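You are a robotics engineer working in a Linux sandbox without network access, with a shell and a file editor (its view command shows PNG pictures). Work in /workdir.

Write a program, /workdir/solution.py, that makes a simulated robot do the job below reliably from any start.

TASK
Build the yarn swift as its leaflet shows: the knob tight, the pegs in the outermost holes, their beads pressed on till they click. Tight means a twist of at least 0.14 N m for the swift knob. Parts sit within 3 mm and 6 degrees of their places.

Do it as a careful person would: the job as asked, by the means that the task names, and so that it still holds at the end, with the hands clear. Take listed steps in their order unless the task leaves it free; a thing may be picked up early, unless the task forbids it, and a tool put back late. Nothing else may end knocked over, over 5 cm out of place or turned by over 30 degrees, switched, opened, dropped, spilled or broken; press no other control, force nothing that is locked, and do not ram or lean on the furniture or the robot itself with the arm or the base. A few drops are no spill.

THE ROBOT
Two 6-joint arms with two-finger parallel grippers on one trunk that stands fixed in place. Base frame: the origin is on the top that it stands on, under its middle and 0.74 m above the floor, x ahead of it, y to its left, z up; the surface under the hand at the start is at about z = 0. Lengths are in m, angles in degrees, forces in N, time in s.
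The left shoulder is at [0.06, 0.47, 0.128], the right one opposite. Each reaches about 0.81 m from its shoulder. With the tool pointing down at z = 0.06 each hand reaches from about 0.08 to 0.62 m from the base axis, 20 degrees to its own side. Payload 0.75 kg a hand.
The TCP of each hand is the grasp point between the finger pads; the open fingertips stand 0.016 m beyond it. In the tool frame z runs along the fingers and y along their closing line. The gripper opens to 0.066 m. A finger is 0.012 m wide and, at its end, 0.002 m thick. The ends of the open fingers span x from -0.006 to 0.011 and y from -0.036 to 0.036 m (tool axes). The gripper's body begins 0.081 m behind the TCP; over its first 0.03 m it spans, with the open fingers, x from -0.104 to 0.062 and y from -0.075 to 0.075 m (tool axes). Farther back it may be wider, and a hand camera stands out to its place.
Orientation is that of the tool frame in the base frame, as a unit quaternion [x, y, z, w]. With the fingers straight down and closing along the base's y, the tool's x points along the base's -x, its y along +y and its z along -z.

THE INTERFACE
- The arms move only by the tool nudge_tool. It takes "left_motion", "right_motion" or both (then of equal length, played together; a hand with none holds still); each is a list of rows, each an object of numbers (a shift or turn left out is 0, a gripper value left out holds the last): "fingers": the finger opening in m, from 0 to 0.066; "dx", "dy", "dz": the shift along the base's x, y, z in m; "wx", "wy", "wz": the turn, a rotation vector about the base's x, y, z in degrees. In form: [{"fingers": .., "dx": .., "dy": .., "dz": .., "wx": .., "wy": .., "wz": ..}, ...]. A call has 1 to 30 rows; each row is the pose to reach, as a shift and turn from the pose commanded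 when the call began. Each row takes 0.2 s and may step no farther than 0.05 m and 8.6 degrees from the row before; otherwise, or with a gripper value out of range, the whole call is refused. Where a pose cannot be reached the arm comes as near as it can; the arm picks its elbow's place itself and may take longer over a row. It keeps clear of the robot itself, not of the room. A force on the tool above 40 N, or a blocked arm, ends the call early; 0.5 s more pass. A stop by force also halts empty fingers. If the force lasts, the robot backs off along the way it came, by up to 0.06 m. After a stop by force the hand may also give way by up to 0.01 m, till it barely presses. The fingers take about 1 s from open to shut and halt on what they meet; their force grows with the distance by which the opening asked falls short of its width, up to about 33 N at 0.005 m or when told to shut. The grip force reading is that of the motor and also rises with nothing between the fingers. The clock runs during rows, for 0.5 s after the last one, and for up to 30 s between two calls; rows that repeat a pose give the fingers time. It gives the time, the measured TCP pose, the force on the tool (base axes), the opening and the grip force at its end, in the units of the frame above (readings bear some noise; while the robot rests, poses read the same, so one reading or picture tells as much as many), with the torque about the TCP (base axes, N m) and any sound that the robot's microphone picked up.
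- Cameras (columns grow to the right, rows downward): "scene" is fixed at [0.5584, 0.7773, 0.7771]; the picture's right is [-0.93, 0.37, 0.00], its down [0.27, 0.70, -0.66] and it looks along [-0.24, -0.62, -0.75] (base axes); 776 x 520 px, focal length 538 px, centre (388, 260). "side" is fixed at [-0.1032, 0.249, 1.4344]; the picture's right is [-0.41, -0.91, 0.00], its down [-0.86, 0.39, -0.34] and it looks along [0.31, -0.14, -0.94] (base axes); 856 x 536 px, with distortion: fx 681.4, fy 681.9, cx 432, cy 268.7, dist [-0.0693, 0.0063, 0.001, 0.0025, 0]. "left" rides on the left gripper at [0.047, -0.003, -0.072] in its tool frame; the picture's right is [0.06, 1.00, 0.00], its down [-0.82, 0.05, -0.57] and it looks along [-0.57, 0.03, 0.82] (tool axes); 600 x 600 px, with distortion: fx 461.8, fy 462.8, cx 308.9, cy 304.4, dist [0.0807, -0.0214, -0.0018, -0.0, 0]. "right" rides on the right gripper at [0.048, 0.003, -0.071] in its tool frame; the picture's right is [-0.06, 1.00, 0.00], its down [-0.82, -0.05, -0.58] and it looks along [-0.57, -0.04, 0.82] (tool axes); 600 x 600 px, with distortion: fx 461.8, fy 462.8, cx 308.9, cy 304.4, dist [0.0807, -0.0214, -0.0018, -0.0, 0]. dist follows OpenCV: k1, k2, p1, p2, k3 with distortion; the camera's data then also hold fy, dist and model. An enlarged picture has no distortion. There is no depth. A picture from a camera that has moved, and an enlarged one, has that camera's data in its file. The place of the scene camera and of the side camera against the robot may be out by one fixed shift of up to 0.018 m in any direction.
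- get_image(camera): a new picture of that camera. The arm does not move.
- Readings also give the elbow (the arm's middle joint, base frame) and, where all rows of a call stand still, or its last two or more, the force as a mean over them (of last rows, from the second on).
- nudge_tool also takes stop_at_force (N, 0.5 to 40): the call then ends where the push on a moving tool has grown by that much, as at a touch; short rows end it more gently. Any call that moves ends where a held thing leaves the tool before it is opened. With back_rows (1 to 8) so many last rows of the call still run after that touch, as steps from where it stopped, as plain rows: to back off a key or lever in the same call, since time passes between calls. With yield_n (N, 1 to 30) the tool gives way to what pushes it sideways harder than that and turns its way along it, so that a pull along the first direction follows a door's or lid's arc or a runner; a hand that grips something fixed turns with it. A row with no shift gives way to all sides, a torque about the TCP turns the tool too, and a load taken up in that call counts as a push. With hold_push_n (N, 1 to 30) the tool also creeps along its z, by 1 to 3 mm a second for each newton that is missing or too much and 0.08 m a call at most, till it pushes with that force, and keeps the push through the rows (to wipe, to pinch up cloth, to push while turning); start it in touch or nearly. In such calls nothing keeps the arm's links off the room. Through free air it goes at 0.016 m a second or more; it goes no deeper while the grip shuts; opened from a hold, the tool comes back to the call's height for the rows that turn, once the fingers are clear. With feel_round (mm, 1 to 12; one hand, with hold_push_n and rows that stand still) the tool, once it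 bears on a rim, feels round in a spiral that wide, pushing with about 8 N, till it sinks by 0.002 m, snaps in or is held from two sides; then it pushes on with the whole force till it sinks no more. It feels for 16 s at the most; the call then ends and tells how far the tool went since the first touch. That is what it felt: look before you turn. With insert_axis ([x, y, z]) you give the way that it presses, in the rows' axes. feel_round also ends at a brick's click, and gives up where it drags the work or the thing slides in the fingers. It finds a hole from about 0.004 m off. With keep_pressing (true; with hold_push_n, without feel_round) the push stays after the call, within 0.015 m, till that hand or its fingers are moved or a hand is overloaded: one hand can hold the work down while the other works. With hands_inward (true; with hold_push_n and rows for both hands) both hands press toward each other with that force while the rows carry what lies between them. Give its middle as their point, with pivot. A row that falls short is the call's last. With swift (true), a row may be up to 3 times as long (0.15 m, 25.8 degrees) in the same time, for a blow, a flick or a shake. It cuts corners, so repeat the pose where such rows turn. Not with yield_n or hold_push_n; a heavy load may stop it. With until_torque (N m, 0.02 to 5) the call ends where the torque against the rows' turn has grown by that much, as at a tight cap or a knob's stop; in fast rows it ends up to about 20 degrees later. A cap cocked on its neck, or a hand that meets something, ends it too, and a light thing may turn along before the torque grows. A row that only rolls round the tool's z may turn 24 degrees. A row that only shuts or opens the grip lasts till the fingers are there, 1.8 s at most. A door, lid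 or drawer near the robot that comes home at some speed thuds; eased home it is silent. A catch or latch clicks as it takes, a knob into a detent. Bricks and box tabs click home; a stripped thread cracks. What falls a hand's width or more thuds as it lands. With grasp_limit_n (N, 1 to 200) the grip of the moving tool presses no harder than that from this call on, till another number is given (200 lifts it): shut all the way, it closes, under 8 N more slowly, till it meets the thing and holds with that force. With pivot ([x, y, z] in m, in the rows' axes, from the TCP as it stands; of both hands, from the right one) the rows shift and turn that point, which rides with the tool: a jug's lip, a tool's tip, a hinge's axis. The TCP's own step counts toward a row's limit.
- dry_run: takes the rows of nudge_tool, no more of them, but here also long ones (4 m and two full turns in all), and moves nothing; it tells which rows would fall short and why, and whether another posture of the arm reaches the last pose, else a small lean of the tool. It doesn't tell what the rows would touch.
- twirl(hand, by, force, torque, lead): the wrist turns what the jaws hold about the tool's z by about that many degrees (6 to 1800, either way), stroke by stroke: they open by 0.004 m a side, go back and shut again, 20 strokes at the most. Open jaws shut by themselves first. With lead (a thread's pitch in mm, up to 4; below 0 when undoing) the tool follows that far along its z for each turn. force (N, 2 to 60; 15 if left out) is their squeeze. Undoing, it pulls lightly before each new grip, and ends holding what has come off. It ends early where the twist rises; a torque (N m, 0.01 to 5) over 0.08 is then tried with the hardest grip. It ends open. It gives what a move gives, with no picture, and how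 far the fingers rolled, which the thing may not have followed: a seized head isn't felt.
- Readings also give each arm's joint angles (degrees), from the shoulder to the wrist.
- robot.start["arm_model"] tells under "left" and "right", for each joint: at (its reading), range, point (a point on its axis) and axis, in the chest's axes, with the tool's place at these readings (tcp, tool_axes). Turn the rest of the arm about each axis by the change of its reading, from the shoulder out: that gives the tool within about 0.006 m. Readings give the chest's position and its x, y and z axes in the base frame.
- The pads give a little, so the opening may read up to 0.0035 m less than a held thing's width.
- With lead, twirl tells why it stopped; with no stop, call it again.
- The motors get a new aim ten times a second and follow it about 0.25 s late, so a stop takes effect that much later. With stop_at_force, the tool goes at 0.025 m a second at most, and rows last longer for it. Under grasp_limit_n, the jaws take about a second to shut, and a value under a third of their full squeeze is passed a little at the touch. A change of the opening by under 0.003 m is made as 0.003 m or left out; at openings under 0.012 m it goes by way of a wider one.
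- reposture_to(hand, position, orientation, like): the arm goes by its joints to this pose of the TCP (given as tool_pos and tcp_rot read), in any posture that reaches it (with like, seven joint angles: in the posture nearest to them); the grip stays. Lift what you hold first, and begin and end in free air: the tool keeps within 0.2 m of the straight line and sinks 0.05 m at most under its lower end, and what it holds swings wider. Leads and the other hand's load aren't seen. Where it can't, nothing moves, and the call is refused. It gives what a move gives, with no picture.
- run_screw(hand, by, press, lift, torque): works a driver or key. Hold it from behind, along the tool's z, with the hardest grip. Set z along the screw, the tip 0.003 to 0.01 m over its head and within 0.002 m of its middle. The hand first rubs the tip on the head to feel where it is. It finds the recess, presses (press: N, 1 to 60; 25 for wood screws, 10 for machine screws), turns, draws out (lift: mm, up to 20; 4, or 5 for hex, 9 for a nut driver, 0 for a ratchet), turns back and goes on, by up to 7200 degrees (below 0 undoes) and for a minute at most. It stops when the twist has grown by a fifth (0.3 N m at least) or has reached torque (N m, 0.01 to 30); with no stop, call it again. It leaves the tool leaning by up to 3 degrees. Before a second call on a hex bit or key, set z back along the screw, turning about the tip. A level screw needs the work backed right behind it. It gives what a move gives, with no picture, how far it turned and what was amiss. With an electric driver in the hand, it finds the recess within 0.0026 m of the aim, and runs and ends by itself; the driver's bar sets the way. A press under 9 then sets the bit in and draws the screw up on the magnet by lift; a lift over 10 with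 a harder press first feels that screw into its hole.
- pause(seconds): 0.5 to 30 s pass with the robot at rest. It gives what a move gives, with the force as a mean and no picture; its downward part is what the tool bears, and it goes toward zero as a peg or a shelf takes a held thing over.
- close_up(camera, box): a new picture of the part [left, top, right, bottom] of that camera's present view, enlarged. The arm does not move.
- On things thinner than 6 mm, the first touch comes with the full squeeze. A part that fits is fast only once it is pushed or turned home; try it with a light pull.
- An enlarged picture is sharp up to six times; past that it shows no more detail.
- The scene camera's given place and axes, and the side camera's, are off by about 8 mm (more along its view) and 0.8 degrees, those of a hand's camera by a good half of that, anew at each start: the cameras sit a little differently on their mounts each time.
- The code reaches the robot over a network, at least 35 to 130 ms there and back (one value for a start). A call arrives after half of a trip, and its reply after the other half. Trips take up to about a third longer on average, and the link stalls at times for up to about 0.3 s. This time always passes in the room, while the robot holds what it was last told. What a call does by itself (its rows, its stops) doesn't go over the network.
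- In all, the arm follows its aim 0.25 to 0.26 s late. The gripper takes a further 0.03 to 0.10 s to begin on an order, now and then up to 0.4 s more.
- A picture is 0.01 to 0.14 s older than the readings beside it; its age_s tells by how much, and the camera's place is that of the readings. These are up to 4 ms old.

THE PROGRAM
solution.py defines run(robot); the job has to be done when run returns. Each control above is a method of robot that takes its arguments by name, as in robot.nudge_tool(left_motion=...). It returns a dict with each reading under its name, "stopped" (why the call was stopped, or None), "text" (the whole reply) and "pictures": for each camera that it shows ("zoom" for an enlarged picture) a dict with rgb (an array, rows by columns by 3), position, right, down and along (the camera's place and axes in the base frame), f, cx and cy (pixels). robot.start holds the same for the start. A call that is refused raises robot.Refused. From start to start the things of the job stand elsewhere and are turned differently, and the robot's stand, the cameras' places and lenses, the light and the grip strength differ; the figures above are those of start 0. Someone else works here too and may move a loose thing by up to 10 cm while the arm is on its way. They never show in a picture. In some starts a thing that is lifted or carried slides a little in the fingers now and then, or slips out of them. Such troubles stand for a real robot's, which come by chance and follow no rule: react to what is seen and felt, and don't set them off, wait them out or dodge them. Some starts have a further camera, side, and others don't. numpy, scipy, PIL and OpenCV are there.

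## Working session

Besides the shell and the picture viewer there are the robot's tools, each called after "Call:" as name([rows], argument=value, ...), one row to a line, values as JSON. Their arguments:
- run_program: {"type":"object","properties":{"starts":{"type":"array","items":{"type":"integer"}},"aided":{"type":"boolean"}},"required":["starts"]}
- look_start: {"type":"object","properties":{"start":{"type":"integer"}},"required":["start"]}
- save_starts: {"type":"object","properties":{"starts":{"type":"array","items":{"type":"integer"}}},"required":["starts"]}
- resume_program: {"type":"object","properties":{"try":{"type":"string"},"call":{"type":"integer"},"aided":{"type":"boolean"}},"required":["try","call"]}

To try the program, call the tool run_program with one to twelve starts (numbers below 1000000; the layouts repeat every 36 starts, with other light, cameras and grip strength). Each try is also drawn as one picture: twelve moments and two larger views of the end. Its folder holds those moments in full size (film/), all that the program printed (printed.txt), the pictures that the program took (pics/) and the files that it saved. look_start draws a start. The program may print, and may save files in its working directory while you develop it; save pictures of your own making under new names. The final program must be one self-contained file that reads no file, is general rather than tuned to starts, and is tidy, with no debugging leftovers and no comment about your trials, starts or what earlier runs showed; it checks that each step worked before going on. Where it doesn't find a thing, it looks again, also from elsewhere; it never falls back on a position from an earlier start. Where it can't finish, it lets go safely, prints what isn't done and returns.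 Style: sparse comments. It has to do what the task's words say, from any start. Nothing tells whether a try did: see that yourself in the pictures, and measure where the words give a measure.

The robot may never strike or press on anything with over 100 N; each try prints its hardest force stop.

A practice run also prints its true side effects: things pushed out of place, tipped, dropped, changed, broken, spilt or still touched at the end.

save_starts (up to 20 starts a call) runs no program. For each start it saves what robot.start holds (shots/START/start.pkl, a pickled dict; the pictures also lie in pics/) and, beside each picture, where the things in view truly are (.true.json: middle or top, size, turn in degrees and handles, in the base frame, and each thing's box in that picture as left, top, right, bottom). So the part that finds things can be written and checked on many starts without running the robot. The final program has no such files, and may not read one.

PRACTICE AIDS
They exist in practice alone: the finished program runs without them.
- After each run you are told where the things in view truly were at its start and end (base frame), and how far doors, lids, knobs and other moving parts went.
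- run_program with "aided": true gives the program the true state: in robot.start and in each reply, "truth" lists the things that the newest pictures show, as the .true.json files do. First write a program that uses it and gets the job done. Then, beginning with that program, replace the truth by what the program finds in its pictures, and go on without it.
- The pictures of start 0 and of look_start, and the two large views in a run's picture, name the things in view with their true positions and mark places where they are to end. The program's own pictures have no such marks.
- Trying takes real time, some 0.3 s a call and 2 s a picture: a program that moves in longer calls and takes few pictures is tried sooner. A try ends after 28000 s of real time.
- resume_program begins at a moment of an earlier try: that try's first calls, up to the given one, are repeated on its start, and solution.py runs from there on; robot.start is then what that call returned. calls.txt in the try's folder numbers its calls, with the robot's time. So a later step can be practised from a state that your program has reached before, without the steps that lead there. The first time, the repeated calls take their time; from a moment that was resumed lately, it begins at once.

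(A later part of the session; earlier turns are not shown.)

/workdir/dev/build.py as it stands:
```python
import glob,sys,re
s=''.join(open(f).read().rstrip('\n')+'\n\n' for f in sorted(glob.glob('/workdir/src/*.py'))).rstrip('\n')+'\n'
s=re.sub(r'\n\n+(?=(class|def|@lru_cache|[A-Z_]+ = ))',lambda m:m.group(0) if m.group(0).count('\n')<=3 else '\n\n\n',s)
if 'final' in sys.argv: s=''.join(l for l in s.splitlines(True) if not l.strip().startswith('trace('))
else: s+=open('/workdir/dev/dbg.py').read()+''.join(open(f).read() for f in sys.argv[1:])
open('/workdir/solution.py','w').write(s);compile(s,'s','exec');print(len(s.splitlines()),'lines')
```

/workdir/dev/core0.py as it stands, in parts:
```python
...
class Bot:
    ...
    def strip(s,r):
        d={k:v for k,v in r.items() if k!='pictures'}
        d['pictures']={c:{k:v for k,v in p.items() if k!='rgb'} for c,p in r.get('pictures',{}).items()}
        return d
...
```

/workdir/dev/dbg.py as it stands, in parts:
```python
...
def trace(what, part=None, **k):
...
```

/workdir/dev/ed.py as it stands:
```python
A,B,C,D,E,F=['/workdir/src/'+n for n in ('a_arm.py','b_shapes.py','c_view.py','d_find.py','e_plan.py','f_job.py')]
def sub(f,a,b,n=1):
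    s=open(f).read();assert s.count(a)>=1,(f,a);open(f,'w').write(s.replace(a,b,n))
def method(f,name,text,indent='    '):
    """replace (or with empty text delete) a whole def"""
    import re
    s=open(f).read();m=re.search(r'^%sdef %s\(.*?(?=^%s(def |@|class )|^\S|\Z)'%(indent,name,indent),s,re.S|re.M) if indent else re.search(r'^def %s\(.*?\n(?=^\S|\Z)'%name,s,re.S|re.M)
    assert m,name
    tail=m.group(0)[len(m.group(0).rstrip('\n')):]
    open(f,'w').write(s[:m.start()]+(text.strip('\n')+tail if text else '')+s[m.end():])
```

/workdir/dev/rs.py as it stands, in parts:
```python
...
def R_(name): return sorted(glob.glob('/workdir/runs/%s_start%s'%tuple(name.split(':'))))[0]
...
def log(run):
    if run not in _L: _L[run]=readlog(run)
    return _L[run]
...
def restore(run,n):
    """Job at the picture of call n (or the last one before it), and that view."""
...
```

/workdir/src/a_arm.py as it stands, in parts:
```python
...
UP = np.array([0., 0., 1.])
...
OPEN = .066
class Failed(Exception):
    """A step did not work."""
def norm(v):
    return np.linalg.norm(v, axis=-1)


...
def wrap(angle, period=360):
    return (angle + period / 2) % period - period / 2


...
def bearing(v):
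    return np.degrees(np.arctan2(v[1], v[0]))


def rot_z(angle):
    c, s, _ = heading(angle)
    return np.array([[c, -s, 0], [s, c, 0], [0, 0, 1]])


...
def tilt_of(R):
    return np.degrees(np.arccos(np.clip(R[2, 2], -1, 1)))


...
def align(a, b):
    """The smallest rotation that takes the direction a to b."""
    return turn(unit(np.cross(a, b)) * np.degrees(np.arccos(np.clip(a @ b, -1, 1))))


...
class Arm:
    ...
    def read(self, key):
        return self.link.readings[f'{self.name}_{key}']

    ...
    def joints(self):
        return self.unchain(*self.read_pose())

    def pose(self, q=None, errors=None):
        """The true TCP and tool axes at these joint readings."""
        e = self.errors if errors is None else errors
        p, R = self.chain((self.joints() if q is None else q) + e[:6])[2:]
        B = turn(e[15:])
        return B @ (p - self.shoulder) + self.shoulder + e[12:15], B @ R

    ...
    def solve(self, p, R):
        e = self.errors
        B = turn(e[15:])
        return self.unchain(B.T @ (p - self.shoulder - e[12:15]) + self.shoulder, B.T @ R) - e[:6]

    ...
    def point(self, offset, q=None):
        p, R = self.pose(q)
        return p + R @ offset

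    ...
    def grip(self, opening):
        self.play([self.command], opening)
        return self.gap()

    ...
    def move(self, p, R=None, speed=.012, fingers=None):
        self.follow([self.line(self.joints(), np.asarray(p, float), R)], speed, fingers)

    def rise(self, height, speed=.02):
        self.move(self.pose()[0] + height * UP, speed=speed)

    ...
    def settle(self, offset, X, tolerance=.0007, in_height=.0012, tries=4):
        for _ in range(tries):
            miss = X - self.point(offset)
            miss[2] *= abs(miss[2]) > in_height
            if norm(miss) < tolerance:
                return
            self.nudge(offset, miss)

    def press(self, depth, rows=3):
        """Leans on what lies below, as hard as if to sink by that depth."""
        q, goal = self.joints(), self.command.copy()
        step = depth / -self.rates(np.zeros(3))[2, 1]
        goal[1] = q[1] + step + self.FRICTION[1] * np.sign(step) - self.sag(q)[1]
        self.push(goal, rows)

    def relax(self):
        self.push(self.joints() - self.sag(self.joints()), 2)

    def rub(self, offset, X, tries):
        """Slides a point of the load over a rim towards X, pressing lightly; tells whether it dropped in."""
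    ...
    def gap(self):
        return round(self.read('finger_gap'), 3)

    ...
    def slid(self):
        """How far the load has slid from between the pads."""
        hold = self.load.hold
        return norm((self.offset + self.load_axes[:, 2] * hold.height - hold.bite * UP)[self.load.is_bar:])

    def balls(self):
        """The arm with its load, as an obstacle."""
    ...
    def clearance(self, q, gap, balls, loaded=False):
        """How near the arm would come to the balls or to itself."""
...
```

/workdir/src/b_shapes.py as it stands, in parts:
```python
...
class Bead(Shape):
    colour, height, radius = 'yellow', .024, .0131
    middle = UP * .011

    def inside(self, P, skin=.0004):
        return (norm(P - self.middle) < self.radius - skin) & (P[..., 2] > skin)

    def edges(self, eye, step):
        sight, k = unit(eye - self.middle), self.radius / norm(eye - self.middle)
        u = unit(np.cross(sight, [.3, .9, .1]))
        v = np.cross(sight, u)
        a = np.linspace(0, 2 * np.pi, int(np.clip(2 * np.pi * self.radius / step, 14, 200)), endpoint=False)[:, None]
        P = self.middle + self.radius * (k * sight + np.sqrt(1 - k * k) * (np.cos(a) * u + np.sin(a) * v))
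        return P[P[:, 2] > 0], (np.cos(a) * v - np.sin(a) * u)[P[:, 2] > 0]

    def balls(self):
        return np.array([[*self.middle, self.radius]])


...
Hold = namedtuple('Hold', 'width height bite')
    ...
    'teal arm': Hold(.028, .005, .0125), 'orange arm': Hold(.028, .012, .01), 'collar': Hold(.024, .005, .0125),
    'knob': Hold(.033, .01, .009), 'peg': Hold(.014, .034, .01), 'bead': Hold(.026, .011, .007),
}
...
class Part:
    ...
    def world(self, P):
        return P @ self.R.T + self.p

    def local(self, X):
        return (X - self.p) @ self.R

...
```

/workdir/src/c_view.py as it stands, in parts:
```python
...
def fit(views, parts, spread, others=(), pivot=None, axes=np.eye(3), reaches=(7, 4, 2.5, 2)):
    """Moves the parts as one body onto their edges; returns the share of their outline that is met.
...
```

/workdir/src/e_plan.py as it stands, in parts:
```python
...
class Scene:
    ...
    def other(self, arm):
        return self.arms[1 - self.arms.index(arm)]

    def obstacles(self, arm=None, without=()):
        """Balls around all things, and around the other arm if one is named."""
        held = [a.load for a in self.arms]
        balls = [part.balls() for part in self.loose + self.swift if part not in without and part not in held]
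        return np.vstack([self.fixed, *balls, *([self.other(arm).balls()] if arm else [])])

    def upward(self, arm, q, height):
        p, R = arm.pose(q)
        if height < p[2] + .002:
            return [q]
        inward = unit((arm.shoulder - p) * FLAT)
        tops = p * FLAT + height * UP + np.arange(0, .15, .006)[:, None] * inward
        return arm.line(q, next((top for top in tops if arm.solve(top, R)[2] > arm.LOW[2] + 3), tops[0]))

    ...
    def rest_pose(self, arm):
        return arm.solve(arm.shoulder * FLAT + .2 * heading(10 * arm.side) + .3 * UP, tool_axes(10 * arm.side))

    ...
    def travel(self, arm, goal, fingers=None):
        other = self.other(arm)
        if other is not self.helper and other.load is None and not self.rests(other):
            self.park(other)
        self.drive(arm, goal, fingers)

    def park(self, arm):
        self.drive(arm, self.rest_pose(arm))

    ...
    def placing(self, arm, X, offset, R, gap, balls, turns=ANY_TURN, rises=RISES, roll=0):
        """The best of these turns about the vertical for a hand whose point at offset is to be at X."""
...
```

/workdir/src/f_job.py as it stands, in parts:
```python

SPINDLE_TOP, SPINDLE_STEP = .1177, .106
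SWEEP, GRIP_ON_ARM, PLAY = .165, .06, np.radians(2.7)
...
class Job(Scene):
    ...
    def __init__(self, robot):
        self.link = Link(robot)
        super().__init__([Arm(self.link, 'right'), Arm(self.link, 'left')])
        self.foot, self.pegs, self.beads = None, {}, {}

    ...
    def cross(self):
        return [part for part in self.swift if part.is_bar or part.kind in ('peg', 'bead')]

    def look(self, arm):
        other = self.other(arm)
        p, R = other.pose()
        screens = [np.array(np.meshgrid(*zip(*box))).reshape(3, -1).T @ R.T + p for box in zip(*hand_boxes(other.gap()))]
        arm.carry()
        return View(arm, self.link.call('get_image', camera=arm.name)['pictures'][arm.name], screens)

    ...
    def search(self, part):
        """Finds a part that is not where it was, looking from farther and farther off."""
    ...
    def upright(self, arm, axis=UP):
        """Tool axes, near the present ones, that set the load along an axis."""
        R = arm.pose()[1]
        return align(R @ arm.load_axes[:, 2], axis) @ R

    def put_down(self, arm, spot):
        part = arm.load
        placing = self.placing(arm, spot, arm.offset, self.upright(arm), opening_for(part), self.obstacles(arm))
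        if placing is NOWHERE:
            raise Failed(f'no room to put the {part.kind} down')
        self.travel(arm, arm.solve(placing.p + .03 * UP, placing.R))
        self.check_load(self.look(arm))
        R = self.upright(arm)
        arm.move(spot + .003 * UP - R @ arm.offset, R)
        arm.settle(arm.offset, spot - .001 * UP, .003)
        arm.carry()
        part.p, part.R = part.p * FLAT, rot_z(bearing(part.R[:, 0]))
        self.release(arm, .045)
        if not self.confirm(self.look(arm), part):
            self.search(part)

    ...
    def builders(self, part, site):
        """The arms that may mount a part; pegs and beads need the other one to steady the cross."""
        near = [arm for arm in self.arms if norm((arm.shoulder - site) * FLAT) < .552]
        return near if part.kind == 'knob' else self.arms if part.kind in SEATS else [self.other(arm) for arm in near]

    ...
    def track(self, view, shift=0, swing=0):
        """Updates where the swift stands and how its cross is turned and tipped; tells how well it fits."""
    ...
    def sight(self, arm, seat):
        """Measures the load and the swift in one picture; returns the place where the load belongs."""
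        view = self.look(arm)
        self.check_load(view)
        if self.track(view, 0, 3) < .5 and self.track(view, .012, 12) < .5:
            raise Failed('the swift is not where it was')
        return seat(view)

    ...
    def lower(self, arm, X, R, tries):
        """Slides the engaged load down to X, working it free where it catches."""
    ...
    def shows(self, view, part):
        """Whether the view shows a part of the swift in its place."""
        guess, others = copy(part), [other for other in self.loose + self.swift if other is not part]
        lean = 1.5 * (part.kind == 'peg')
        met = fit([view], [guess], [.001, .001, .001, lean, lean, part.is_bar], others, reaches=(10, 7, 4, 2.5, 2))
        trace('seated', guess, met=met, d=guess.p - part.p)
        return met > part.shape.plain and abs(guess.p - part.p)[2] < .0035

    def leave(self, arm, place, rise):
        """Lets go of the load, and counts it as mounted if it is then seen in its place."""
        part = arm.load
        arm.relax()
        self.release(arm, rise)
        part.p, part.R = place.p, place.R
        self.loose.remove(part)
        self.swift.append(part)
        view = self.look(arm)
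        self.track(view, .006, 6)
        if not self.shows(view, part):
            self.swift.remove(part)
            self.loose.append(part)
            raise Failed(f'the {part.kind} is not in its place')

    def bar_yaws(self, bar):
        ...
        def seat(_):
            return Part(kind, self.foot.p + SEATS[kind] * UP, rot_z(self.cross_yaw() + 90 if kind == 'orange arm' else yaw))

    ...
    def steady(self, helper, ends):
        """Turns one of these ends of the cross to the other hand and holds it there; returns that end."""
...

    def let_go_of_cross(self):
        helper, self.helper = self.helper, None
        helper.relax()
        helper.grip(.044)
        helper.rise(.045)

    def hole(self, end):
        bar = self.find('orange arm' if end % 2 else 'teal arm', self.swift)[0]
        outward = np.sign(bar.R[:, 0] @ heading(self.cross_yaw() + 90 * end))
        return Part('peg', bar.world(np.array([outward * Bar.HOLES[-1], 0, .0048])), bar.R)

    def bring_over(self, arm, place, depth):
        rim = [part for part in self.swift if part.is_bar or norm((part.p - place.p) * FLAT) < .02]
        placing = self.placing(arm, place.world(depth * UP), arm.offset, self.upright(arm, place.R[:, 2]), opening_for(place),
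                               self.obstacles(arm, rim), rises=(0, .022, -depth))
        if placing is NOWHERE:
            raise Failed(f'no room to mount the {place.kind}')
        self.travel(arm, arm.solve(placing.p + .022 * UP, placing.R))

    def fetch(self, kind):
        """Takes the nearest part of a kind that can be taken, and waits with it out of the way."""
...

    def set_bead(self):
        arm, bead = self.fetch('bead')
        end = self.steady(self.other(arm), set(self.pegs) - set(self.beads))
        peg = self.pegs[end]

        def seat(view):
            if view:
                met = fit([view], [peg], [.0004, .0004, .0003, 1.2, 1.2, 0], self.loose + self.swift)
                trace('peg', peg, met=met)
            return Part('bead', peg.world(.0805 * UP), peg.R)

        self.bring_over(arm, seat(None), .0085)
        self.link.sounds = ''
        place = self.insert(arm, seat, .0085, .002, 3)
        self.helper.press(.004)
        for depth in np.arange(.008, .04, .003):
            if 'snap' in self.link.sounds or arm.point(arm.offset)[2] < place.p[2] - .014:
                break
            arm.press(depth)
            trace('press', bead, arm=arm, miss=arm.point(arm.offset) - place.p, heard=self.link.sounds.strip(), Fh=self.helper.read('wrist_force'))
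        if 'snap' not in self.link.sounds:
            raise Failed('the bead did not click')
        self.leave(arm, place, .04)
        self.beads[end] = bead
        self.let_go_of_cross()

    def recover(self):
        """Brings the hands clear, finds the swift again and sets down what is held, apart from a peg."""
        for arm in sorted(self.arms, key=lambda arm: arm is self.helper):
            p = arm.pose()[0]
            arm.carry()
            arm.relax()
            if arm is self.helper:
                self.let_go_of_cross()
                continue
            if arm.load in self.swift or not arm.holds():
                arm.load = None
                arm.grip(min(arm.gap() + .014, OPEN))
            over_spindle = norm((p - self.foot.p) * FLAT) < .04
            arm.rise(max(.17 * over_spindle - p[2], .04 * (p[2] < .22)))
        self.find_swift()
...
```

```bash
cd /workdir && sed -n '/^4[89][0-9] /,$p' runs/031_start3/trace.txt | cut -c1-230 | grep -v "^  \|^Trace\|^$" | head -90
```

```text
481 744s track foot [263.9,7.7,0.0] err[-3.1,-1.3,0.0] tilt0/0.0 yaw-89.9 tilt0.3 (90,0) met=0.85
490 754s lifted l g27.6 F[2.6,-5.2,1.0] short=[0.0,0.0,0.3] tipped=0.20
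491 754s track foot [264.1,6.8,0.0] err[-2.9,-2.2,0.0] tilt0/0.0 yaw-90.1 tilt1.5 (90,2) met=0.76
493 758s load bead [261.3,-144.7,191.8] err[-4.5,-2.0,1.8] tilt2/1.7 r g24.1 F[0.9,0.7,4.6] off[0.6,1.0,16.7] met=0.92
493 758s track foot [263.8,7.5,0.0] err[-3.2,-1.5,0.0] tilt0/0.0 yaw-90.2 tilt1.8 (90,2) met=0.84
493 758s peg peg [263.0,-142.7,82.4] err[-4.1,-1.9,-0.1] tilt2/1.6 met=0.77
496 762s aim bead [261.3,-144.7,191.8] r g24.1 F[-0.8,-1.2,-0.3] miss=[0.0,-0.2,3.9] X=[262.8,-145.2,171.4]
497 763s in bead [261.3,-144.7,191.8] r g24.1 F[-3.2,-5.3,-2.0] miss=[0.5,-0.8,-4.4]
498 763s load bead [263.4,-145.8,166.6] err[-4.5,-1.8,0.6] tilt0/0.5 r g24.1 F[-3.2,-5.3,-2.0] off[0.4,1.1,17.1] met=0.85
498 763s track foot [263.9,7.2,0.0] err[-3.1,-1.8,0.0] tilt0/0.0 yaw-90.1 tilt2.5 (90,2) met=0.78
498 763s peg peg [263.3,-142.1,80.1] err[-3.9,-2.1,-2.5] tilt2/2.6 met=0.75
498 763s down bead [263.4,-145.8,166.6] miss=[-0.2,0.5,4.1]
498 763s missed bead [263.4,-145.8,166.6] r g24.1 F[-3.2,-5.3,-2.0] miss=[0.5,-0.6,-4.7]
500 765s load bead [262.1,-144.6,190.9] err[-4.9,-1.8,0.9] tilt1/1.1 r g24.1 F[-0.3,-0.5,-4.9] off[0.4,1.2,16.8] met=0.89
500 765s track foot [263.7,7.3,0.0] err[-3.3,-1.7,0.0] tilt0/0.0 yaw-90.1 tilt1.9 (90,2) met=0.84
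500 765s peg peg [263.0,-142.3,81.8] err[-4.1,-1.6,-0.7] tilt2/1.6 met=0.80
503 769s aim bead [262.1,-144.6,190.9] r g24.1 F[1.5,1.2,-0.5] miss=[0.5,-0.3,5.5] X=[262.9,-144.8,170.8]
504 771s in bead [262.1,-144.6,190.9] r g24.1 F[1.0,1.5,3.5] miss=[0.2,1.0,-2.3]
505 772s lower bead [262.1,-144.6,190.9] r g24.1 F[4.9,8.2,6.7] miss=[0.3,1.0,1.0]
506 772s load bead [263.3,-143.8,164.9] err[-4.7,-2.2,0.9] tilt2/1.9 r g24.1 F[4.9,8.2,6.7] off[0.5,1.0,17.2] met=0.88
506 772s track foot [263.6,7.3,0.0] err[-3.4,-1.7,0.0] tilt0/0.0 yaw-90.2 tilt1.8 (90,2) met=0.83
506 772s peg peg [263.1,-142.7,81.7] err[-4.8,-2.5,0.2] tilt1/1.0 met=0.85
506 772s down bead [263.3,-143.8,164.9] miss=[-0.4,0.1,0.7]
508 774s press bead [263.3,-143.8,164.9] r g24.1 F[0.2,1.2,13.1] miss=[1.2,1.2,-1.6] heard= Fh=[-0.9, 0.9, 5.3]
509 776s press bead [263.3,-143.8,164.9] r g21.3 F[-2.7,-3.5,6.7] miss=[0.8,0.1,-11.3] heard= Fh=[-3.4, 3.9, 4.5]
510 777s press bead [263.3,-143.8,164.9] r g19.6 F[-1.6,-1.9,9.3] miss=[1.8,0.3,-22.0] heard= Fh=[-0.5, 3.0, 5.0]
510 777s FAILED the bead did not click
519 788s track foot [263.9,7.4,0.0] err[-3.1,-1.6,0.0] tilt0/0.0 yaw-89.8 tilt0.8 (90,0) met=0.92
523 798s load bead [307.5,-431.5,35.9] err[-7.6,-4.5,-1.1] tilt39/0.2 r g18.8 F[2.0,0.1,2.6] off[5.4,2.8,-1.0] met=0.51
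524 ['run', 'follow', 'move', 'put_down']  stopped in row 4 (right hand): the force on the tool passed its limit at 45 N (the readings are from
524 800s FAILED the right arm was stopped: stopped in row 4 (right hand): the force on the tool passed its limit at 45 N (the readings are from after the stop); the c
534 814s track foot [263.9,7.3,0.0] err[-3.1,-1.7,0.0] tilt0/0.0 yaw-89.9 tilt0.8 (90,0) met=0.92
538 824s load bead [299.7,-439.7,28.7] err[-5.3,-1.7,1.7] tilt35/0.2 r g18.8 F[2.1,-1.2,2.9] off[7.5,2.0,-5.2] met=0.76
539 ['run', 'follow', 'move', 'put_down']  stopped in row 3 (right hand): the force on the tool passed its limit at 46 N (the readings are from
539 826s FAILED the right arm was stopped: stopped in row 3 (right hand): the force on the tool passed its limit at 46 N (the readings are from after the stop); the c
549 840s track foot [264.1,7.3,0.0] err[-2.9,-1.7,0.0] tilt0/0.0 yaw-89.9 tilt0.8 (90,0) met=0.92
553 851s load bead [301.5,-439.6,28.9] err[-5.5,-2.5,0.9] tilt61/0.3 r g18.8 F[2.5,0.6,3.6] off[10.8,-0.6,-7.8] met=0.85
561 859s confirm bead [300.4,-440.9,0.0] err[-7.6,0.1,-1.0] tilt76/0.0 score=0.21
563 864s found bead [303.4,-442.1,0.0] err[-4.6,-1.1,-1.0] tilt76/0.0 score=0.73
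565 867s confirm bead [219.8,-279.6,0.0] err[-4.2,-2.6,0.0] tilt0/0.0 score=0.76
567 870s over bead [219.8,-279.6,0.0] r g47.9 F[-0.7,-0.6,2.8] cost0.4 pitch0 miss=[-0.0,0.5,0.2]
569 871s load bead [218.8,-279.1,1.1] err[-5.2,-3.1,1.1] tilt0/0.0 r g24.5 F[-1.2,-2.4,3.1] off[2.8,0.8,17.0] met=0.85
573 880s track foot [264.0,7.4,0.0] err[-3.0,-1.6,0.0] tilt0/0.0 yaw-89.9 tilt0.7 (90,0) met=0.89
575 882s track foot [264.2,8.0,0.0] err[-2.8,-1.0,0.0] tilt0/0.0 yaw-89.9 tilt0.8 (90,0) met=0.90
583 891s lifted l g27.6 F[-0.5,-0.3,0.5] short=[0.0,0.0,-0.3] tipped=0.11
584 891s track foot [263.9,6.9,0.0] err[-3.1,-2.1,0.0] tilt0/0.0 yaw-90.6 tilt1.7 (90,2) met=0.75
586 895s load bead [264.5,-143.4,192.7] err[-4.2,-2.4,0.7] tilt1/1.5 r g24.5 F[1.4,1.1,4.0] off[2.6,1.2,17.3] met=0.89
586 895s track foot [264.0,7.5,0.0] err[-3.0,-1.5,0.0] tilt0/0.0 yaw-90.3 tilt2.5 (90,2) met=0.83
586 895s peg peg [263.2,-142.7,80.4] err[-3.5,-2.1,-1.1] tilt2/1.8 met=0.77
589 899s aim bead [264.5,-143.4,192.7] r g24.5 F[2.6,2.6,2.4] miss=[0.4,-0.1,4.1] X=[263.9,-145.5,169.4]
591 902s in bead [264.5,-143.4,192.7] r g24.1 F[-3.9,-6.3,2.3] miss=[-1.2,-1.7,-2.5]
592 903s lower bead [264.5,-143.4,192.7] r g24.1 F[4.6,5.5,8.3] miss=[1.6,1.2,3.5]
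596 907s load bead [265.1,-146.4,166.6] err[-4.8,-3.7,2.6] tilt28/1.5 r g23.9 F[-4.0,-4.4,2.0] off[2.6,1.1,14.1] met=0.54
596 907s track foot [264.2,7.7,0.0] err[-2.8,-1.3,0.0] tilt0/0.0 yaw-90.3 tilt3.7 (90,3) met=0.69
596 907s peg peg [263.1,-142.8,77.7] err[-3.3,-0.1,-1.9] tilt5/3.1 met=0.62
596 907s down bead [265.1,-146.4,166.6] miss=[-1.1,0.9,6.5]
596 907s missed bead [265.1,-146.4,166.6] r g23.9 F[-4.0,-4.4,2.0] miss=[1.3,-0.9,-2.8]
598 909s load bead [263.0,-145.4,190.3] err[-4.9,-2.7,2.3] tilt28/1.5 r g23.9 F[0.9,-0.5,-5.7] off[2.6,1.1,14.1] met=0.57
598 909s track foot [263.8,7.7,0.0] err[-3.2,-1.3,0.0] tilt0/0.0 yaw-90.3 tilt3.2 (90,3) met=0.83
598 909s peg peg [262.5,-142.7,78.8] err[-4.3,-1.7,-0.7] tilt3/2.5 met=0.74
603 915s aim bead [263.0,-145.4,190.3] r g23.9 F[0.1,-0.9,-1.2] miss=[0.3,-0.1,5.1] X=[262.8,-146.6,167.7]
605 919s in bead [263.0,-145.4,190.3] r g23.9 F[-2.2,-2.0,3.6] miss=[-0.8,-0.8,-3.3]
606 920s lower bead [263.0,-145.4,190.3] r g23.9 F[6.7,6.8,6.9] miss=[1.5,2.1,2.3]
607 920s load bead [265.1,-143.4,164.6] err[-5.0,-3.0,1.6] tilt38/3.1 r g23.9 F[6.7,6.8,6.9] off[1.4,1.0,13.0] met=0.60
607 920s track foot [264.2,7.5,0.0] err[-2.8,-1.5,0.0] tilt0/0.0 yaw-90.3 tilt3.4 (90,3) met=0.62
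607 920s peg peg [262.7,-143.2,78.5] err[-2.7,-1.2,-0.1] tilt4/2.6 met=0.60
607 920s down bead [265.1,-143.4,164.6] miss=[-3.6,1.3,3.6]
607 920s missed bead [265.1,-143.4,164.6] r g23.9 F[6.7,6.8,6.9] miss=[2.3,3.3,-3.1]
609 922s load bead [261.6,-146.2,187.7] err[-5.3,-3.7,1.7] tilt39/2.4 r g23.9 F[0.5,0.0,-6.1] off[1.6,1.4,13.0] met=0.65
609 922s track foot [263.8,7.8,0.0] err[-3.2,-1.2,0.0] tilt0/0.0 yaw-90.3 tilt3.4 (90,3) met=0.80
609 922s peg peg [262.6,-143.1,78.5] err[-4.4,-1.1,-1.1] tilt3/2.5 met=0.79
611 924s aim bead [261.6,-146.2,187.7] r g23.9 F[-4.8,-7.1,3.0] miss=[0.4,-0.4,5.7] X=[262.6,-147.0,167.4]
614 929s missed bead [261.6,-146.2,187.7] r g21.5 F[-0.9,-2.2,5.5] miss=[1.5,-0.2,-2.0]
616 931s load bead [263.5,-145.7,194.2] err[-4.5,-3.1,1.2] tilt64/2.2 r g21.5 F[0.1,-0.7,-5.0] off[-0.0,1.1,8.5] met=0.53
616 931s track foot [263.9,7.2,0.0] err[-4.1,-1.8,0.0] tilt0/0.0 yaw-90.3 tilt3.4 (90,3) met=0.79
616 931s peg peg [262.7,-143.4,78.7] err[-4.2,-1.5,-0.9] tilt3/2.6 met=0.72
618 934s aim bead [263.5,-145.7,194.2] r g21.5 F[-0.1,-1.7,1.2] miss=[0.2,-0.0,5.0] X=[262.8,-147.5,167.6]
621 939s missed bead [263.5,-145.7,194.2] r g21.1 F[-3.4,-5.1,5.9] miss=[0.3,-1.3,-0.6]
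622 940s FAILED the bead would not go on
631 951s track foot [264.0,7.3,0.0] err[-4.0,-1.7,0.0] tilt0/0.0 yaw-90.3 tilt0.3 (90,0) met=0.86
635 958s load bead [278.5,-541.7,32.1] err[-6.5,-1.7,2.1] tilt80/0.1 r g19.8 F[0.8,-1.3,4.4] off[1.1,0.0,0.7] met=0.55
636 ['run', 'follow', 'move', 'put_down']  stopped in row 4 (right hand): the force on the tool passed its limit at 60 N (the readings are from
636 960s FAILED the right arm was stopped: stopped in row 4 (right hand): the force on the tool passed its limit at 60 N (the readings are from after the stop); the c
646 973s track foot [263.8,7.1,0.0] err[-4.2,-1.9,0.0] tilt0/0.0 yaw-90.5 tilt0.3 (90,0) met=0.89
650 980s load bead [279.8,-541.4,29.8] err[-6.2,-1.4,1.8] tilt80/0.2 r g19.8 F[1.1,0.3,4.0] off[0.7,0.2,0.7] met=0.61
651 ['run', 'follow', 'move', 'put_down']  stopped in row 3 (right hand): the force on the tool passed its limit at 55 N (the readings are from
651 982s FAILED the right arm was stopped: stopped in row 3 (right hand): the force on the tool passed its limit at 55 N (the readings are from after the stop); the c
<run_path>.Failed: the right arm was stopped: stopped in row 3 (right hand): the force on the tool passed its limit at 55 N (the readings are from after the stop); the commanded pose is now the measured one
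```

```bash
cd /workdir && sed -n '/^4[3-9][0-9] /,$p' runs/031_start1/trace.txt | cut -c1-200 | grep -v "^  \|^Trace\|^$" | grep -v "confirm\|over bead\|track\|'run'" | head -75
```

```text
432 629s lifted l g27.5 F[1.6,-2.3,0.4] short=[0.0,0.0,0.1] tipped=-0.21
435 633s load bead [247.6,-143.3,189.7] err[-0.2,1.4,1.7] tilt2/2.2 r g24.1 F[0.1,-0.4,3.7] off[3.0,0.7,15.9] met=0.84
435 633s peg peg [249.7,-140.4,81.8] err[-0.4,2.1,0.3] tilt2/2.0 met=0.79
436 634s aim bead [247.6,-143.3,189.7] r g24.1 F[6.1,7.7,2.9] miss=[0.3,-0.1,4.9] X=[249.5,-143.4,170.8]
437 636s in bead [247.6,-143.3,189.7] r g24.1 F[-1.0,-3.7,2.2] miss=[0.9,0.4,-5.8]
438 636s load bead [250.8,-143.0,165.1] err[-0.1,1.9,1.1] tilt1/0.6 r g24.1 F[-1.0,-3.7,2.2] off[2.8,0.4,15.8] met=0.82
438 636s peg peg [250.0,-140.2,80.6] err[-1.0,1.9,-0.9] tilt2/2.4 met=0.81
438 636s down bead [250.8,-143.0,165.1] miss=[0.8,-0.9,2.0]
440 639s press bead [250.8,-143.0,165.1] r g24.1 F[-2.0,-3.5,9.0] miss=[0.6,0.9,1.8] heard= Fh=[-2.2, 2.6, 7.7]
441 640s press bead [250.8,-143.0,165.1] r g24.1 F[-3.1,-5.9,10.7] miss=[1.2,1.2,-1.3] heard= Fh=[-2.5, 4.1, 6.9]
442 641s press bead [250.8,-143.0,165.1] r g20.7 F[0.1,0.0,11.4] miss=[1.7,3.5,-10.2] heard= Fh=[-1.6, 3.8, 7.5]
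443 642s press bead [250.8,-143.0,165.1] r g20.4 F[-3.1,-5.4,12.6] miss=[3.1,3.9,-16.2] heard=snap Fh=[-1.8, 2.8, 4.5]
447 645s seated bead [250.2,-143.0,165.3] err[-0.8,1.8,1.3] tilt1/1.3 met=0.95 d=[-0.3,-0.5,1.2]
458 662s load bead [265.0,-342.7,1.4] err[-1.0,1.3,1.4] tilt0/0.0 r g24.1 F[2.0,0.6,0.5] off[1.9,0.7,16.3] met=0.78
472 684s lifted l g27.2 F[2.5,-3.9,0.6] short=[0.0,0.0,-0.0] tipped=-0.16
475 688s load bead [249.8,-141.8,193.0] err[-0.9,1.9,2.0] tilt4/2.0 r g23.8 F[0.3,0.3,3.8] off[1.4,0.6,14.8] met=0.88
475 688s peg peg [249.5,-141.0,80.5] err[0.1,2.5,-1.0] tilt2/2.1 met=0.61
476 690s aim bead [249.8,-141.8,193.0] r g23.8 F[6.4,7.9,1.8] miss=[0.3,-0.3,5.2] X=[248.7,-144.1,169.5]
477 691s in bead [249.8,-141.8,193.0] r g23.8 F[-1.0,-3.8,4.0] miss=[0.3,0.6,-4.2]
478 691s load bead [249.1,-143.6,165.1] err[-0.9,2.2,1.1] tilt4/0.8 r g23.8 F[-1.0,-3.8,4.0] off[1.4,0.4,14.9] met=0.75
478 691s peg peg [249.5,-140.8,79.9] err[-1.0,1.5,-1.6] tilt1/2.4 met=0.77
478 691s down bead [249.1,-143.6,165.1] miss=[-0.5,0.7,2.8]
480 694s press bead [249.1,-143.6,165.1] r g23.8 F[-2.7,-4.0,8.7] miss=[0.5,0.2,1.2] heard= Fh=[-3.6, 5.8, 5.7]
481 695s press bead [249.1,-143.6,165.1] r g23.8 F[-1.7,-5.4,12.5] miss=[2.0,1.3,-1.2] heard= Fh=[-3.7, 5.6, 8.4]
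482 696s press bead [249.1,-143.6,165.1] r g20.7 F[-2.5,-5.0,9.4] miss=[2.8,1.9,-10.0] heard= Fh=[-2.7, 4.6, 8.1]
483 698s press bead [249.1,-143.6,165.1] r g20.1 F[-3.8,-7.4,17.2] miss=[2.3,4.1,-14.7] heard=snap Fh=[-2.8, 4.4, 11.3]
487 701s seated bead [248.6,-143.7,165.5] err[-0.4,2.0,1.5] tilt1/1.4 met=0.93 d=[-0.5,-0.7,1.8]
490 704s FAILED no clear way for the left arm
506 726s load bead [146.5,-342.7,0.9] err[-0.5,2.3,0.9] tilt0/0.0 r g24.1 F[0.1,-2.6,0.9] off[1.7,0.8,16.6] met=0.81
519 748s lifted l g27.2 F[1.4,-1.5,-0.4] short=[0.0,0.0,0.3] tipped=0.11
522 751s load bead [250.9,-142.9,191.4] err[-0.8,1.9,1.4] tilt2/1.8 r g24.1 F[0.9,0.1,3.9] off[1.7,0.5,16.6] met=0.79
522 751s peg peg [249.6,-140.9,81.2] err[-0.4,2.7,-0.3] tilt2/1.8 met=0.71
523 753s aim bead [250.9,-142.9,191.4] r g24.1 F[6.0,8.1,3.0] miss=[-0.3,0.2,5.6] X=[249.5,-143.7,170.2]
524 754s in bead [250.9,-142.9,191.4] r g24.1 F[-1.7,-3.2,5.0] miss=[0.1,0.6,-5.2]
525 754s load bead [249.3,-142.7,164.8] err[-0.6,2.2,1.8] tilt0/0.7 r g24.1 F[-1.7,-3.2,5.0] off[1.6,1.0,16.7] met=0.77
525 754s peg peg [249.2,-140.9,81.1] err[-1.0,1.8,-0.4] tilt1/1.6 met=0.75
525 754s down bead [249.3,-142.7,164.8] miss=[-0.5,0.5,1.3]
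527 757s press bead [249.3,-142.7,164.8] r g24.1 F[-3.2,-6.3,8.0] miss=[0.9,1.2,1.3] heard= Fh=[-1.1, 2.8, 7.5]
528 758s press bead [249.3,-142.7,164.8] r g24.1 F[-1.4,-4.2,13.0] miss=[1.8,2.3,-2.2] heard= Fh=[-0.7, 2.8, 9.3]
529 760s press bead [249.3,-142.7,164.8] r g20.7 F[-1.8,-4.0,10.2] miss=[2.5,3.2,-12.3] heard= Fh=[-2.2, 2.9, 7.3]
530 761s press bead [249.3,-142.7,164.8] r g20.1 F[-3.6,-6.1,18.3] miss=[3.5,5.1,-15.8] heard=snap Fh=[-1.8, 3.9, 10.5]
534 764s seated bead [248.1,-143.8,165.0] err[-0.9,2.0,2.0] tilt2/1.2 met=0.98 d=[-0.5,-0.7,1.7]
537 767s FAILED no clear way for the left arm
553 792s load bead [577.5,-271.3,2.1] err[-0.5,0.7,2.1] tilt0/0.0 r g24.1 F[-14.2,-4.4,1.3] off[-0.2,-0.5,15.0] met=0.70
568 816s lifted l g27.5 F[2.1,-4.4,-0.2] short=[0.0,0.0,0.0] tipped=-0.09
571 820s load bead [249.0,-142.6,189.1] err[-0.4,2.1,2.1] tilt2/2.5 r g23.8 F[0.4,0.0,2.5] off[-0.9,0.8,15.3] met=0.80
571 820s peg peg [248.5,-140.6,81.5] err[-0.9,2.6,-0.1] tilt2/2.3 met=0.70
573 823s aim bead [249.0,-142.6,189.1] r g23.8 F[1.8,4.7,1.2] miss=[-0.2,0.3,4.2] X=[247.7,-144.2,170.4]
574 824s in bead [249.0,-142.6,189.1] r g23.8 F[-1.8,-2.9,1.4] miss=[1.6,0.4,-3.6]
575 825s lower bead [249.0,-142.6,189.1] r g23.8 F[4.8,7.5,4.8] miss=[0.1,0.3,0.3]
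576 825s load bead [247.8,-143.7,164.5] err[-0.3,1.7,1.5] tilt2/2.5 r g23.8 F[4.8,7.5,4.8] off[-0.8,0.7,14.9] met=0.80
576 825s peg peg [248.4,-140.7,81.5] err[0.3,2.8,1.0] tilt2/2.0 met=0.74
576 825s down bead [247.8,-143.7,164.5] miss=[-0.2,0.5,0.6]
578 828s press bead [247.8,-143.7,164.5] r g24.1 F[-2.9,-3.5,11.0] miss=[-0.9,-0.2,-0.7] heard= Fh=[-2.6, 5.4, 9.1]
579 829s press bead [247.8,-143.7,164.5] r g20.7 F[-0.7,-0.9,10.8] miss=[-0.1,-0.9,-9.3] heard= Fh=[-2.2, 4.2, 8.4]
580 830s press bead [247.8,-143.7,164.5] r g19.4 F[-2.9,-6.3,6.9] miss=[0.2,0.1,-19.3] heard= Fh=[-2.4, 3.2, 6.3]
580 830s FAILED the bead did not click
593 850s load bead [278.8,-399.3,29.8] err[-1.2,2.7,0.8] tilt37/0.1 r g19.0 F[1.2,0.0,3.4] off[9.6,3.1,-3.4] met=0.83
594 852s FAILED the right arm was stopped: stopped in row 3 (right hand): the force on the tool passed its limit at 46 N (the readings are from after the stop); the c
608 874s load bead [278.7,-398.7,29.0] err[-1.2,2.2,1.0] tilt37/0.3 r g19.0 F[1.2,-1.4,3.5] off[9.4,3.4,-3.4] met=0.81
609 876s FAILED the right arm was stopped: stopped in row 3 (right hand): the force on the tool passed its limit at 46 N (the readings are from after the stop); the c
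623 898s load bead [278.6,-397.8,29.2] err[-1.5,2.1,1.2] tilt35/0.1 r g18.4 F[2.1,-0.3,3.4] off[9.3,3.1,-6.0] met=0.80
624 900s FAILED the right arm was stopped: stopped in row 3 (right hand): the force on the tool passed its limit at 54 N (the readings are from after the stop); the c
638 922s load bead [278.0,-398.5,30.0] err[-1.1,2.5,1.0] tilt35/0.2 r g18.4 F[1.0,-0.3,3.2] off[9.7,3.1,-5.9] met=0.75
639 923s FAILED the right arm was stopped: stopped in row 3 (right hand): the force on the tool passed its limit at 51 N (the readings are from after the stop); the c
<run_path>.Failed: the right arm was stopped: stopped in row 3 (right hand): the force on the tool passed its limit at 51 N (the readings are from after the stop); the commanded pose is now the measur
```

```bash
cd /workdir && cat dev/rs.py; grep -h " load " runs/02[5-9]*/trace.txt runs/031*/trace.txt | python3 -c "
import sys,re,json,collections,numpy as np
D=collections.defaultdict(list)
for l in sys.stdin:
    m=re.search(r' load (.+?) (\[.*?\]) err(\[.*?\])',l)
    if m:
        p,e=json.loads(m[2]),json.loads(m[3])
        if p[2]<15: D[m[1]].append(e[2])
for k,v in D.items(): print(k,len(v),np.round([np.mean(v),np.median(v),np.std(v)],2))
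"
```

```text
from off import *
import off
off.trace=lambda *a,**k:None
def R_(name): return sorted(glob.glob('/workdir/runs/%s_start%s'%tuple(name.split(':'))))[0]
_L={}
def log(run):
    if run not in _L: _L[run]=readlog(run)
    return _L[run]
def setstate(J,st):
    P=[Part(*p) for p in st['parts']];J.swift,J.loose=P[:st['nswift']],P[st['nswift']:];J.foot=P[0] if P else None
    J.pegs={k:P[i] for k,i in st['pegs'].items()};J.beads={k:P[i] for k,i in st['beads'].items()}
    for a in J.arms:
        a.errors,a.command,l,a.offset,a.load_axes,a.table_colour,a.mount=st['arms'][a.name];a.load=None if l is None else P[l]
        if st['helper']==a.name:J.helper=a
def restore(run,n):
    """Job at the picture of call n (or the last one before it), and that view."""
    L=log(run)
    class Rb: start=L[0][2]
    J=Job(Rb);e=[l for l in L[1:n+1] if l[2]['pictures']][-1];d=e[2]
    J.link.readings=[l[2] for l in L[:d['n']+1] if 'left_tool_pos' in l[2]][-1];setstate(J,d['state'])
    if os.path.exists(run+'/end.pkl'):
        t,J.fixed,_=pickle.load(open(run+'/end.pkl','rb'));J.table=Table.__new__(Table);J.table.__dict__=t
    J.link.call=lambda name,**k:{'pictures':{k['camera']:picture(d)}}
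    v=J.look([a for a in J.arms if a.name==e[1]['camera']][0]);v.truth=d.get('truth');v.n=d['n'];return J,v
if __name__=='__main__':
    ims=[];lab=[];size=450;raw=False
    for a in sys.argv[1:]:
        if ':' in a: run=R_(a)
        elif a=='raw': raw=True
        elif a[0]=='s': size=int(a[1:])
        else:
            J,v=restore(run,int(a));ims.append(v.rgb[:,:,::-1] if raw else draw(v,J.swift+J.loose));lab.append('%s %d %s'%(run[-11:],v.n,v.arm.name))
    mosaic(ims,'/workdir/view/m.png',min(len(ims),1800//size),size,size,lab)
knob 14 [0.5  0.65 0.37]
column 17 [0.28 0.4  0.25]
ring 11 [0.11 0.1  0.17]
teal arm 10 [-0.06 -0.1   0.11]
orange arm 10 [0.08 0.   0.27]
collar 13 [-0.23  0.2   1.23]
bead 19 [1.44 1.3  0.37]
peg 15 [-0.43 -0.1   1.61]
```

```bash
cd /workdir/dev && cat > t1.py <<'E'
from rs import *
run=R_('031:1');J,v=restore(run,490);L=log(run)
for n in range(486,492): print(n,L[n][0],L[n][2]['stack'][2:7])
J.link.readings=L[490][2];J.helper=None
r,l=J.arms
print(l.pose()[0],r.pose()[0])
st,goal=l.joints(),J.rest_pose(l);balls=J.obstacles(l)
for h in (.15,.2,.25,.3,.36):
    up=J.upward(l,st,h);dn=J.upward(l,goal,h);ac=np.linspace(up[-1],dn[-1],8)
    print(h,np.round([l.clearance(q,l.gap(),balls)*1000 for q in up]),np.round([l.clearance(q,l.gap(),balls)*1000 for q in ac]))
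for p in J.swift: print(p.kind,p.p,round(l.clearance(st,l.gap(),p.balls()),4))
print(l.clearance(st,l.gap(),r.balls()))
E
OMP_NUM_THREADS=1 python3 t1.py
```

```text
486 nudge_tool ['run', 'follow', 'move', 'rise', 'release']
487 get_image ['leave', 'set_bead', 'attempt', 'build', 'run']
488 nudge_tool ['run', 'push', 'relax', 'let_go_of_cross', 'set_bead']
489 nudge_tool ['grip', 'let_go_of_cross', 'set_bead', 'attempt', 'build']
490 nudge_tool ['run', 'follow', 'move', 'rise', 'let_go_of_cross']
491 nudge_tool ['run', 'push', 'relax', 'recover', 'attempt']
[0.2516 0.0688 0.1447] [ 0.2524 -0.1382  0.2038]
0.15 [7. 5.] [  5.  19.  41.  92. 143. 150. 145. 137.]
0.2 [7. 5. 4. 4. 3. 3.] [  3.  20.  64. 108. 148. 146. 142. 137.]
0.25 [7. 5. 4. 4. 3. 3. 3. 3. 3. 3.] [  3.  28.  91. 129. 142. 141. 140. 137.]
0.3 [ 7.  5.  4.  4.  3.  3.  3.  3.  3.  3. 10. 15. 15. 15.] [ 15.  64. 111. 126. 131. 134. 136. 137.]
0.36 [ 7.  6.  7.  8.  9. 10. 12. 13. 14. 15. 17. 24. 33. 33. 35. 36. 38. 39. 41. 43.] [ 43.  74.  83.  91.  96. 101. 103. 105.]
foot [0.2495 0.01   0.    ] 0.0529
column [0.2495 0.01   0.022 ] 0.0679
ring [0.2495 0.01   0.072 ] 0.0609
teal arm [0.2502 0.0093 0.0809] 0.0312
orange arm [0.2505 0.0096 0.0809] 0.0521
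collar [0.2495 0.01   0.097 ] 0.0512
knob [0.2495 0.01   0.107 ] 0.037
peg [ 0.2495 -0.1408  0.0799] 0.1114
peg [0.4004 0.0085 0.0876] 0.0879
peg [0.251  0.159  0.0915] 0.0435
peg [0.1005 0.0105 0.0839] 0.093
bead [0.0994 0.0074 0.1643] 0.0812
bead [ 0.2485 -0.144   0.1603] 0.0988
0.006664032933860233
```

```bash
cd /workdir && cat > /tmp/e.py <<'E'
import sys; sys.path.insert(0,'dev')
from ed import *
sub(B,"middle = UP * .011","middle = UP * .012")
sub(B,"'bead': Hold(.026, .011, .007)","'bead': Hold(.026, .012, .007)")
method(F,'insert','''
    def aim(self, arm, place, depth):
        """Brings the load just over the mouth that lies depth above its place; returns that mouth and the tool axes."""
        X, R = place.world(depth * UP), self.upright(arm, place.R[:, 2])
        if place.kind == 'orange arm':
            R = rot_z(wrap(bearing(place.R[:, 0]) - bearing(R @ arm.load_axes[:, 0]), 180)) @ R
        arm.move(X + .006 * UP - R @ arm.offset, R, .007)
        arm.settle(arm.offset, X + .004 * UP, .0006, .002)
        trace('aim', arm.load, arm=arm, miss=arm.point(arm.offset) - X, X=X)
        return X, R

    def insert(self, arm, seat, depth, short, tries):
        """Feels the load into a mouth that lies depth above its seat, then slides it to that short of the seat."""
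        load = arm.load
        for _ in range(4):
            place = self.sight(arm, seat)
            if load.kind != 'peg' and (arm.slid() > .012 or tilt_of(load.R) > 14):
                break
            X, R = self.aim(arm, place, depth)
            if load.kind == 'bead':
                # Rubbing would roll it in the fingers.
                arm.press(.009)
                arm.press(.006)
                entered = arm.point(arm.offset)[2] < X[2] - .0053
            else:
                entered = arm.rub(arm.offset, X, tries)
            trace('in' if entered else 'out', load, arm=arm, miss=arm.point(arm.offset) - X)
            if entered:
                self.lower(arm, place.world(short * UP), R, tries)
                place = self.sight(arm, seat)
                miss = place.local(load.p) - short * UP
                trace('down', load, miss=miss)
                if max(norm(miss[:2]), miss[2]) < .0035:
                    return place
            arm.move(X + .022 * UP - R @ arm.offset, R, .007)
        raise Failed(f'the {load.kind} would not go on')
''')
method(F,'set_bead','''
    def set_bead(self):
        waiting = set(self.beads) - self.clicked
        if waiting:
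            arm = self.builders(self.beads[min(waiting)], self.foot.p)[0]
            end = self.steady(self.other(arm), waiting)
        else:
            arm, bead = self.fetch('bead')
            end = self.steady(self.other(arm), set(self.pegs) - set(self.beads))
            self.bring_over(arm, self.tip(end), PIN)
            self.link.sounds = ''
            self.leave(arm, self.insert(arm, lambda view: self.tip(end, view), PIN, .002, 0), .03)
            self.beads[end] = bead
        self.click(arm, end)
        self.let_go_of_cross()

    def click(self, arm, end):
        """Presses a bead home with the fingertips, while the other hand weighs on the cross."""
        bead, tips = self.beads[end], np.array([.002, 0, .016 + Bead.height])
        R = align(arm.pose()[1][:, 2], -UP) @ arm.pose()[1]
        if norm(arm.pose()[0] - bead.p) > .08:
            R = self.placing(arm, bead.p, tips, R, OPEN, self.obstacles(arm, [bead])).R
            self.travel(arm, arm.solve(bead.p + .012 * UP - R @ tips, R))
            self.track(self.look(arm), .006, 6)
        arm.move(bead.p + .006 * UP - R @ tips, R, fingers=.008)
        arm.settle(tips, bead.p + .005 * UP, .001, .002)
        self.helper.press(.004)
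        for depth in np.arange(.009, .034, .004):
            if 'snap' in self.link.sounds or arm.point(tips)[2] < bead.p[2] - .016:
                break
            arm.press(depth)
            trace('press', bead, arm=arm, miss=arm.point(tips) - bead.p, heard=self.link.sounds.strip(), Fh=self.helper.read('wrist_force'))
        arm.move(bead.p + .012 * UP - R @ tips, R, .007)
        self.helper.relax()
        arm.grip(.04)
        view = self.look(arm)
        self.track(view, .006, 6)
        place = self.tip(end, view)
        bead.p, bead.R = place.p, place.R
        if not self.shows(view, bead):
            self.unmount(bead)
            raise Failed('the bead has come off')
        if 'snap' not in self.link.sounds:
            raise Failed('the bead did not click')
        self.clicked.add(end)
''')
sub(F,"    def bring_over(",'''    def tip(self, end, view=None):
        peg = self.pegs[end]
        if view:
            met = fit([view], [peg], [.0004, .0004, .0003, 1.2, 1.2, 0], self.loose + self.swift)
            trace('peg', peg, met=met)
        return Part('bead', peg.world((peg.shape.height - PIN) * UP), peg.R)

    def bring_over(''')
sub(F,"SPINDLE_TOP, SPINDLE_STEP = .1177, .106","SPINDLE_TOP, SPINDLE_STEP, PIN = .1177, .106, .008")
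sub(F,"self.foot, self.pegs, self.beads = None, {}, {}","self.foot, self.pegs, self.beads, self.clicked = None, {}, {}, set()")
sub(F,'''            self.swift.remove(part)
            self.loose.append(part)
            raise Failed(f'the {part.kind} is not in its place')
''','''            self.unmount(part)
            raise Failed(f'the {part.kind} is not in its place')

    def unmount(self, part):
        self.swift.remove(part)
        self.loose.append(part)
        self.beads = {end: bead for end, bead in self.beads.items() if bead is not part}
''')
method(F,'let_go_of_cross','''
    def let_go_of_cross(self):
        helper = self.helper
        try:
            self.park(self.other(helper))
        finally:
            self.helper = None
            helper.relax()
            helper.grip(.044)
            helper.rise(.045)
''')
sub(F,'''        R = self.upright(arm)
        arm.move(spot + .003 * UP - R @ arm.offset, R)
        arm.settle(arm.offset, spot - .001 * UP, .003)
''','''        R = self.upright(arm)
        spot = spot + UP * max((R @ (arm.offset - .016 * UP))[2] + .001, 0)
        arm.move(spot + .003 * UP - R @ arm.offset, R)
        arm.settle(arm.offset, spot - .001 * UP, .003)
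''')
E
python3 /tmp/e.py && python3 dev/build.py
```

```text
1906 lines
```

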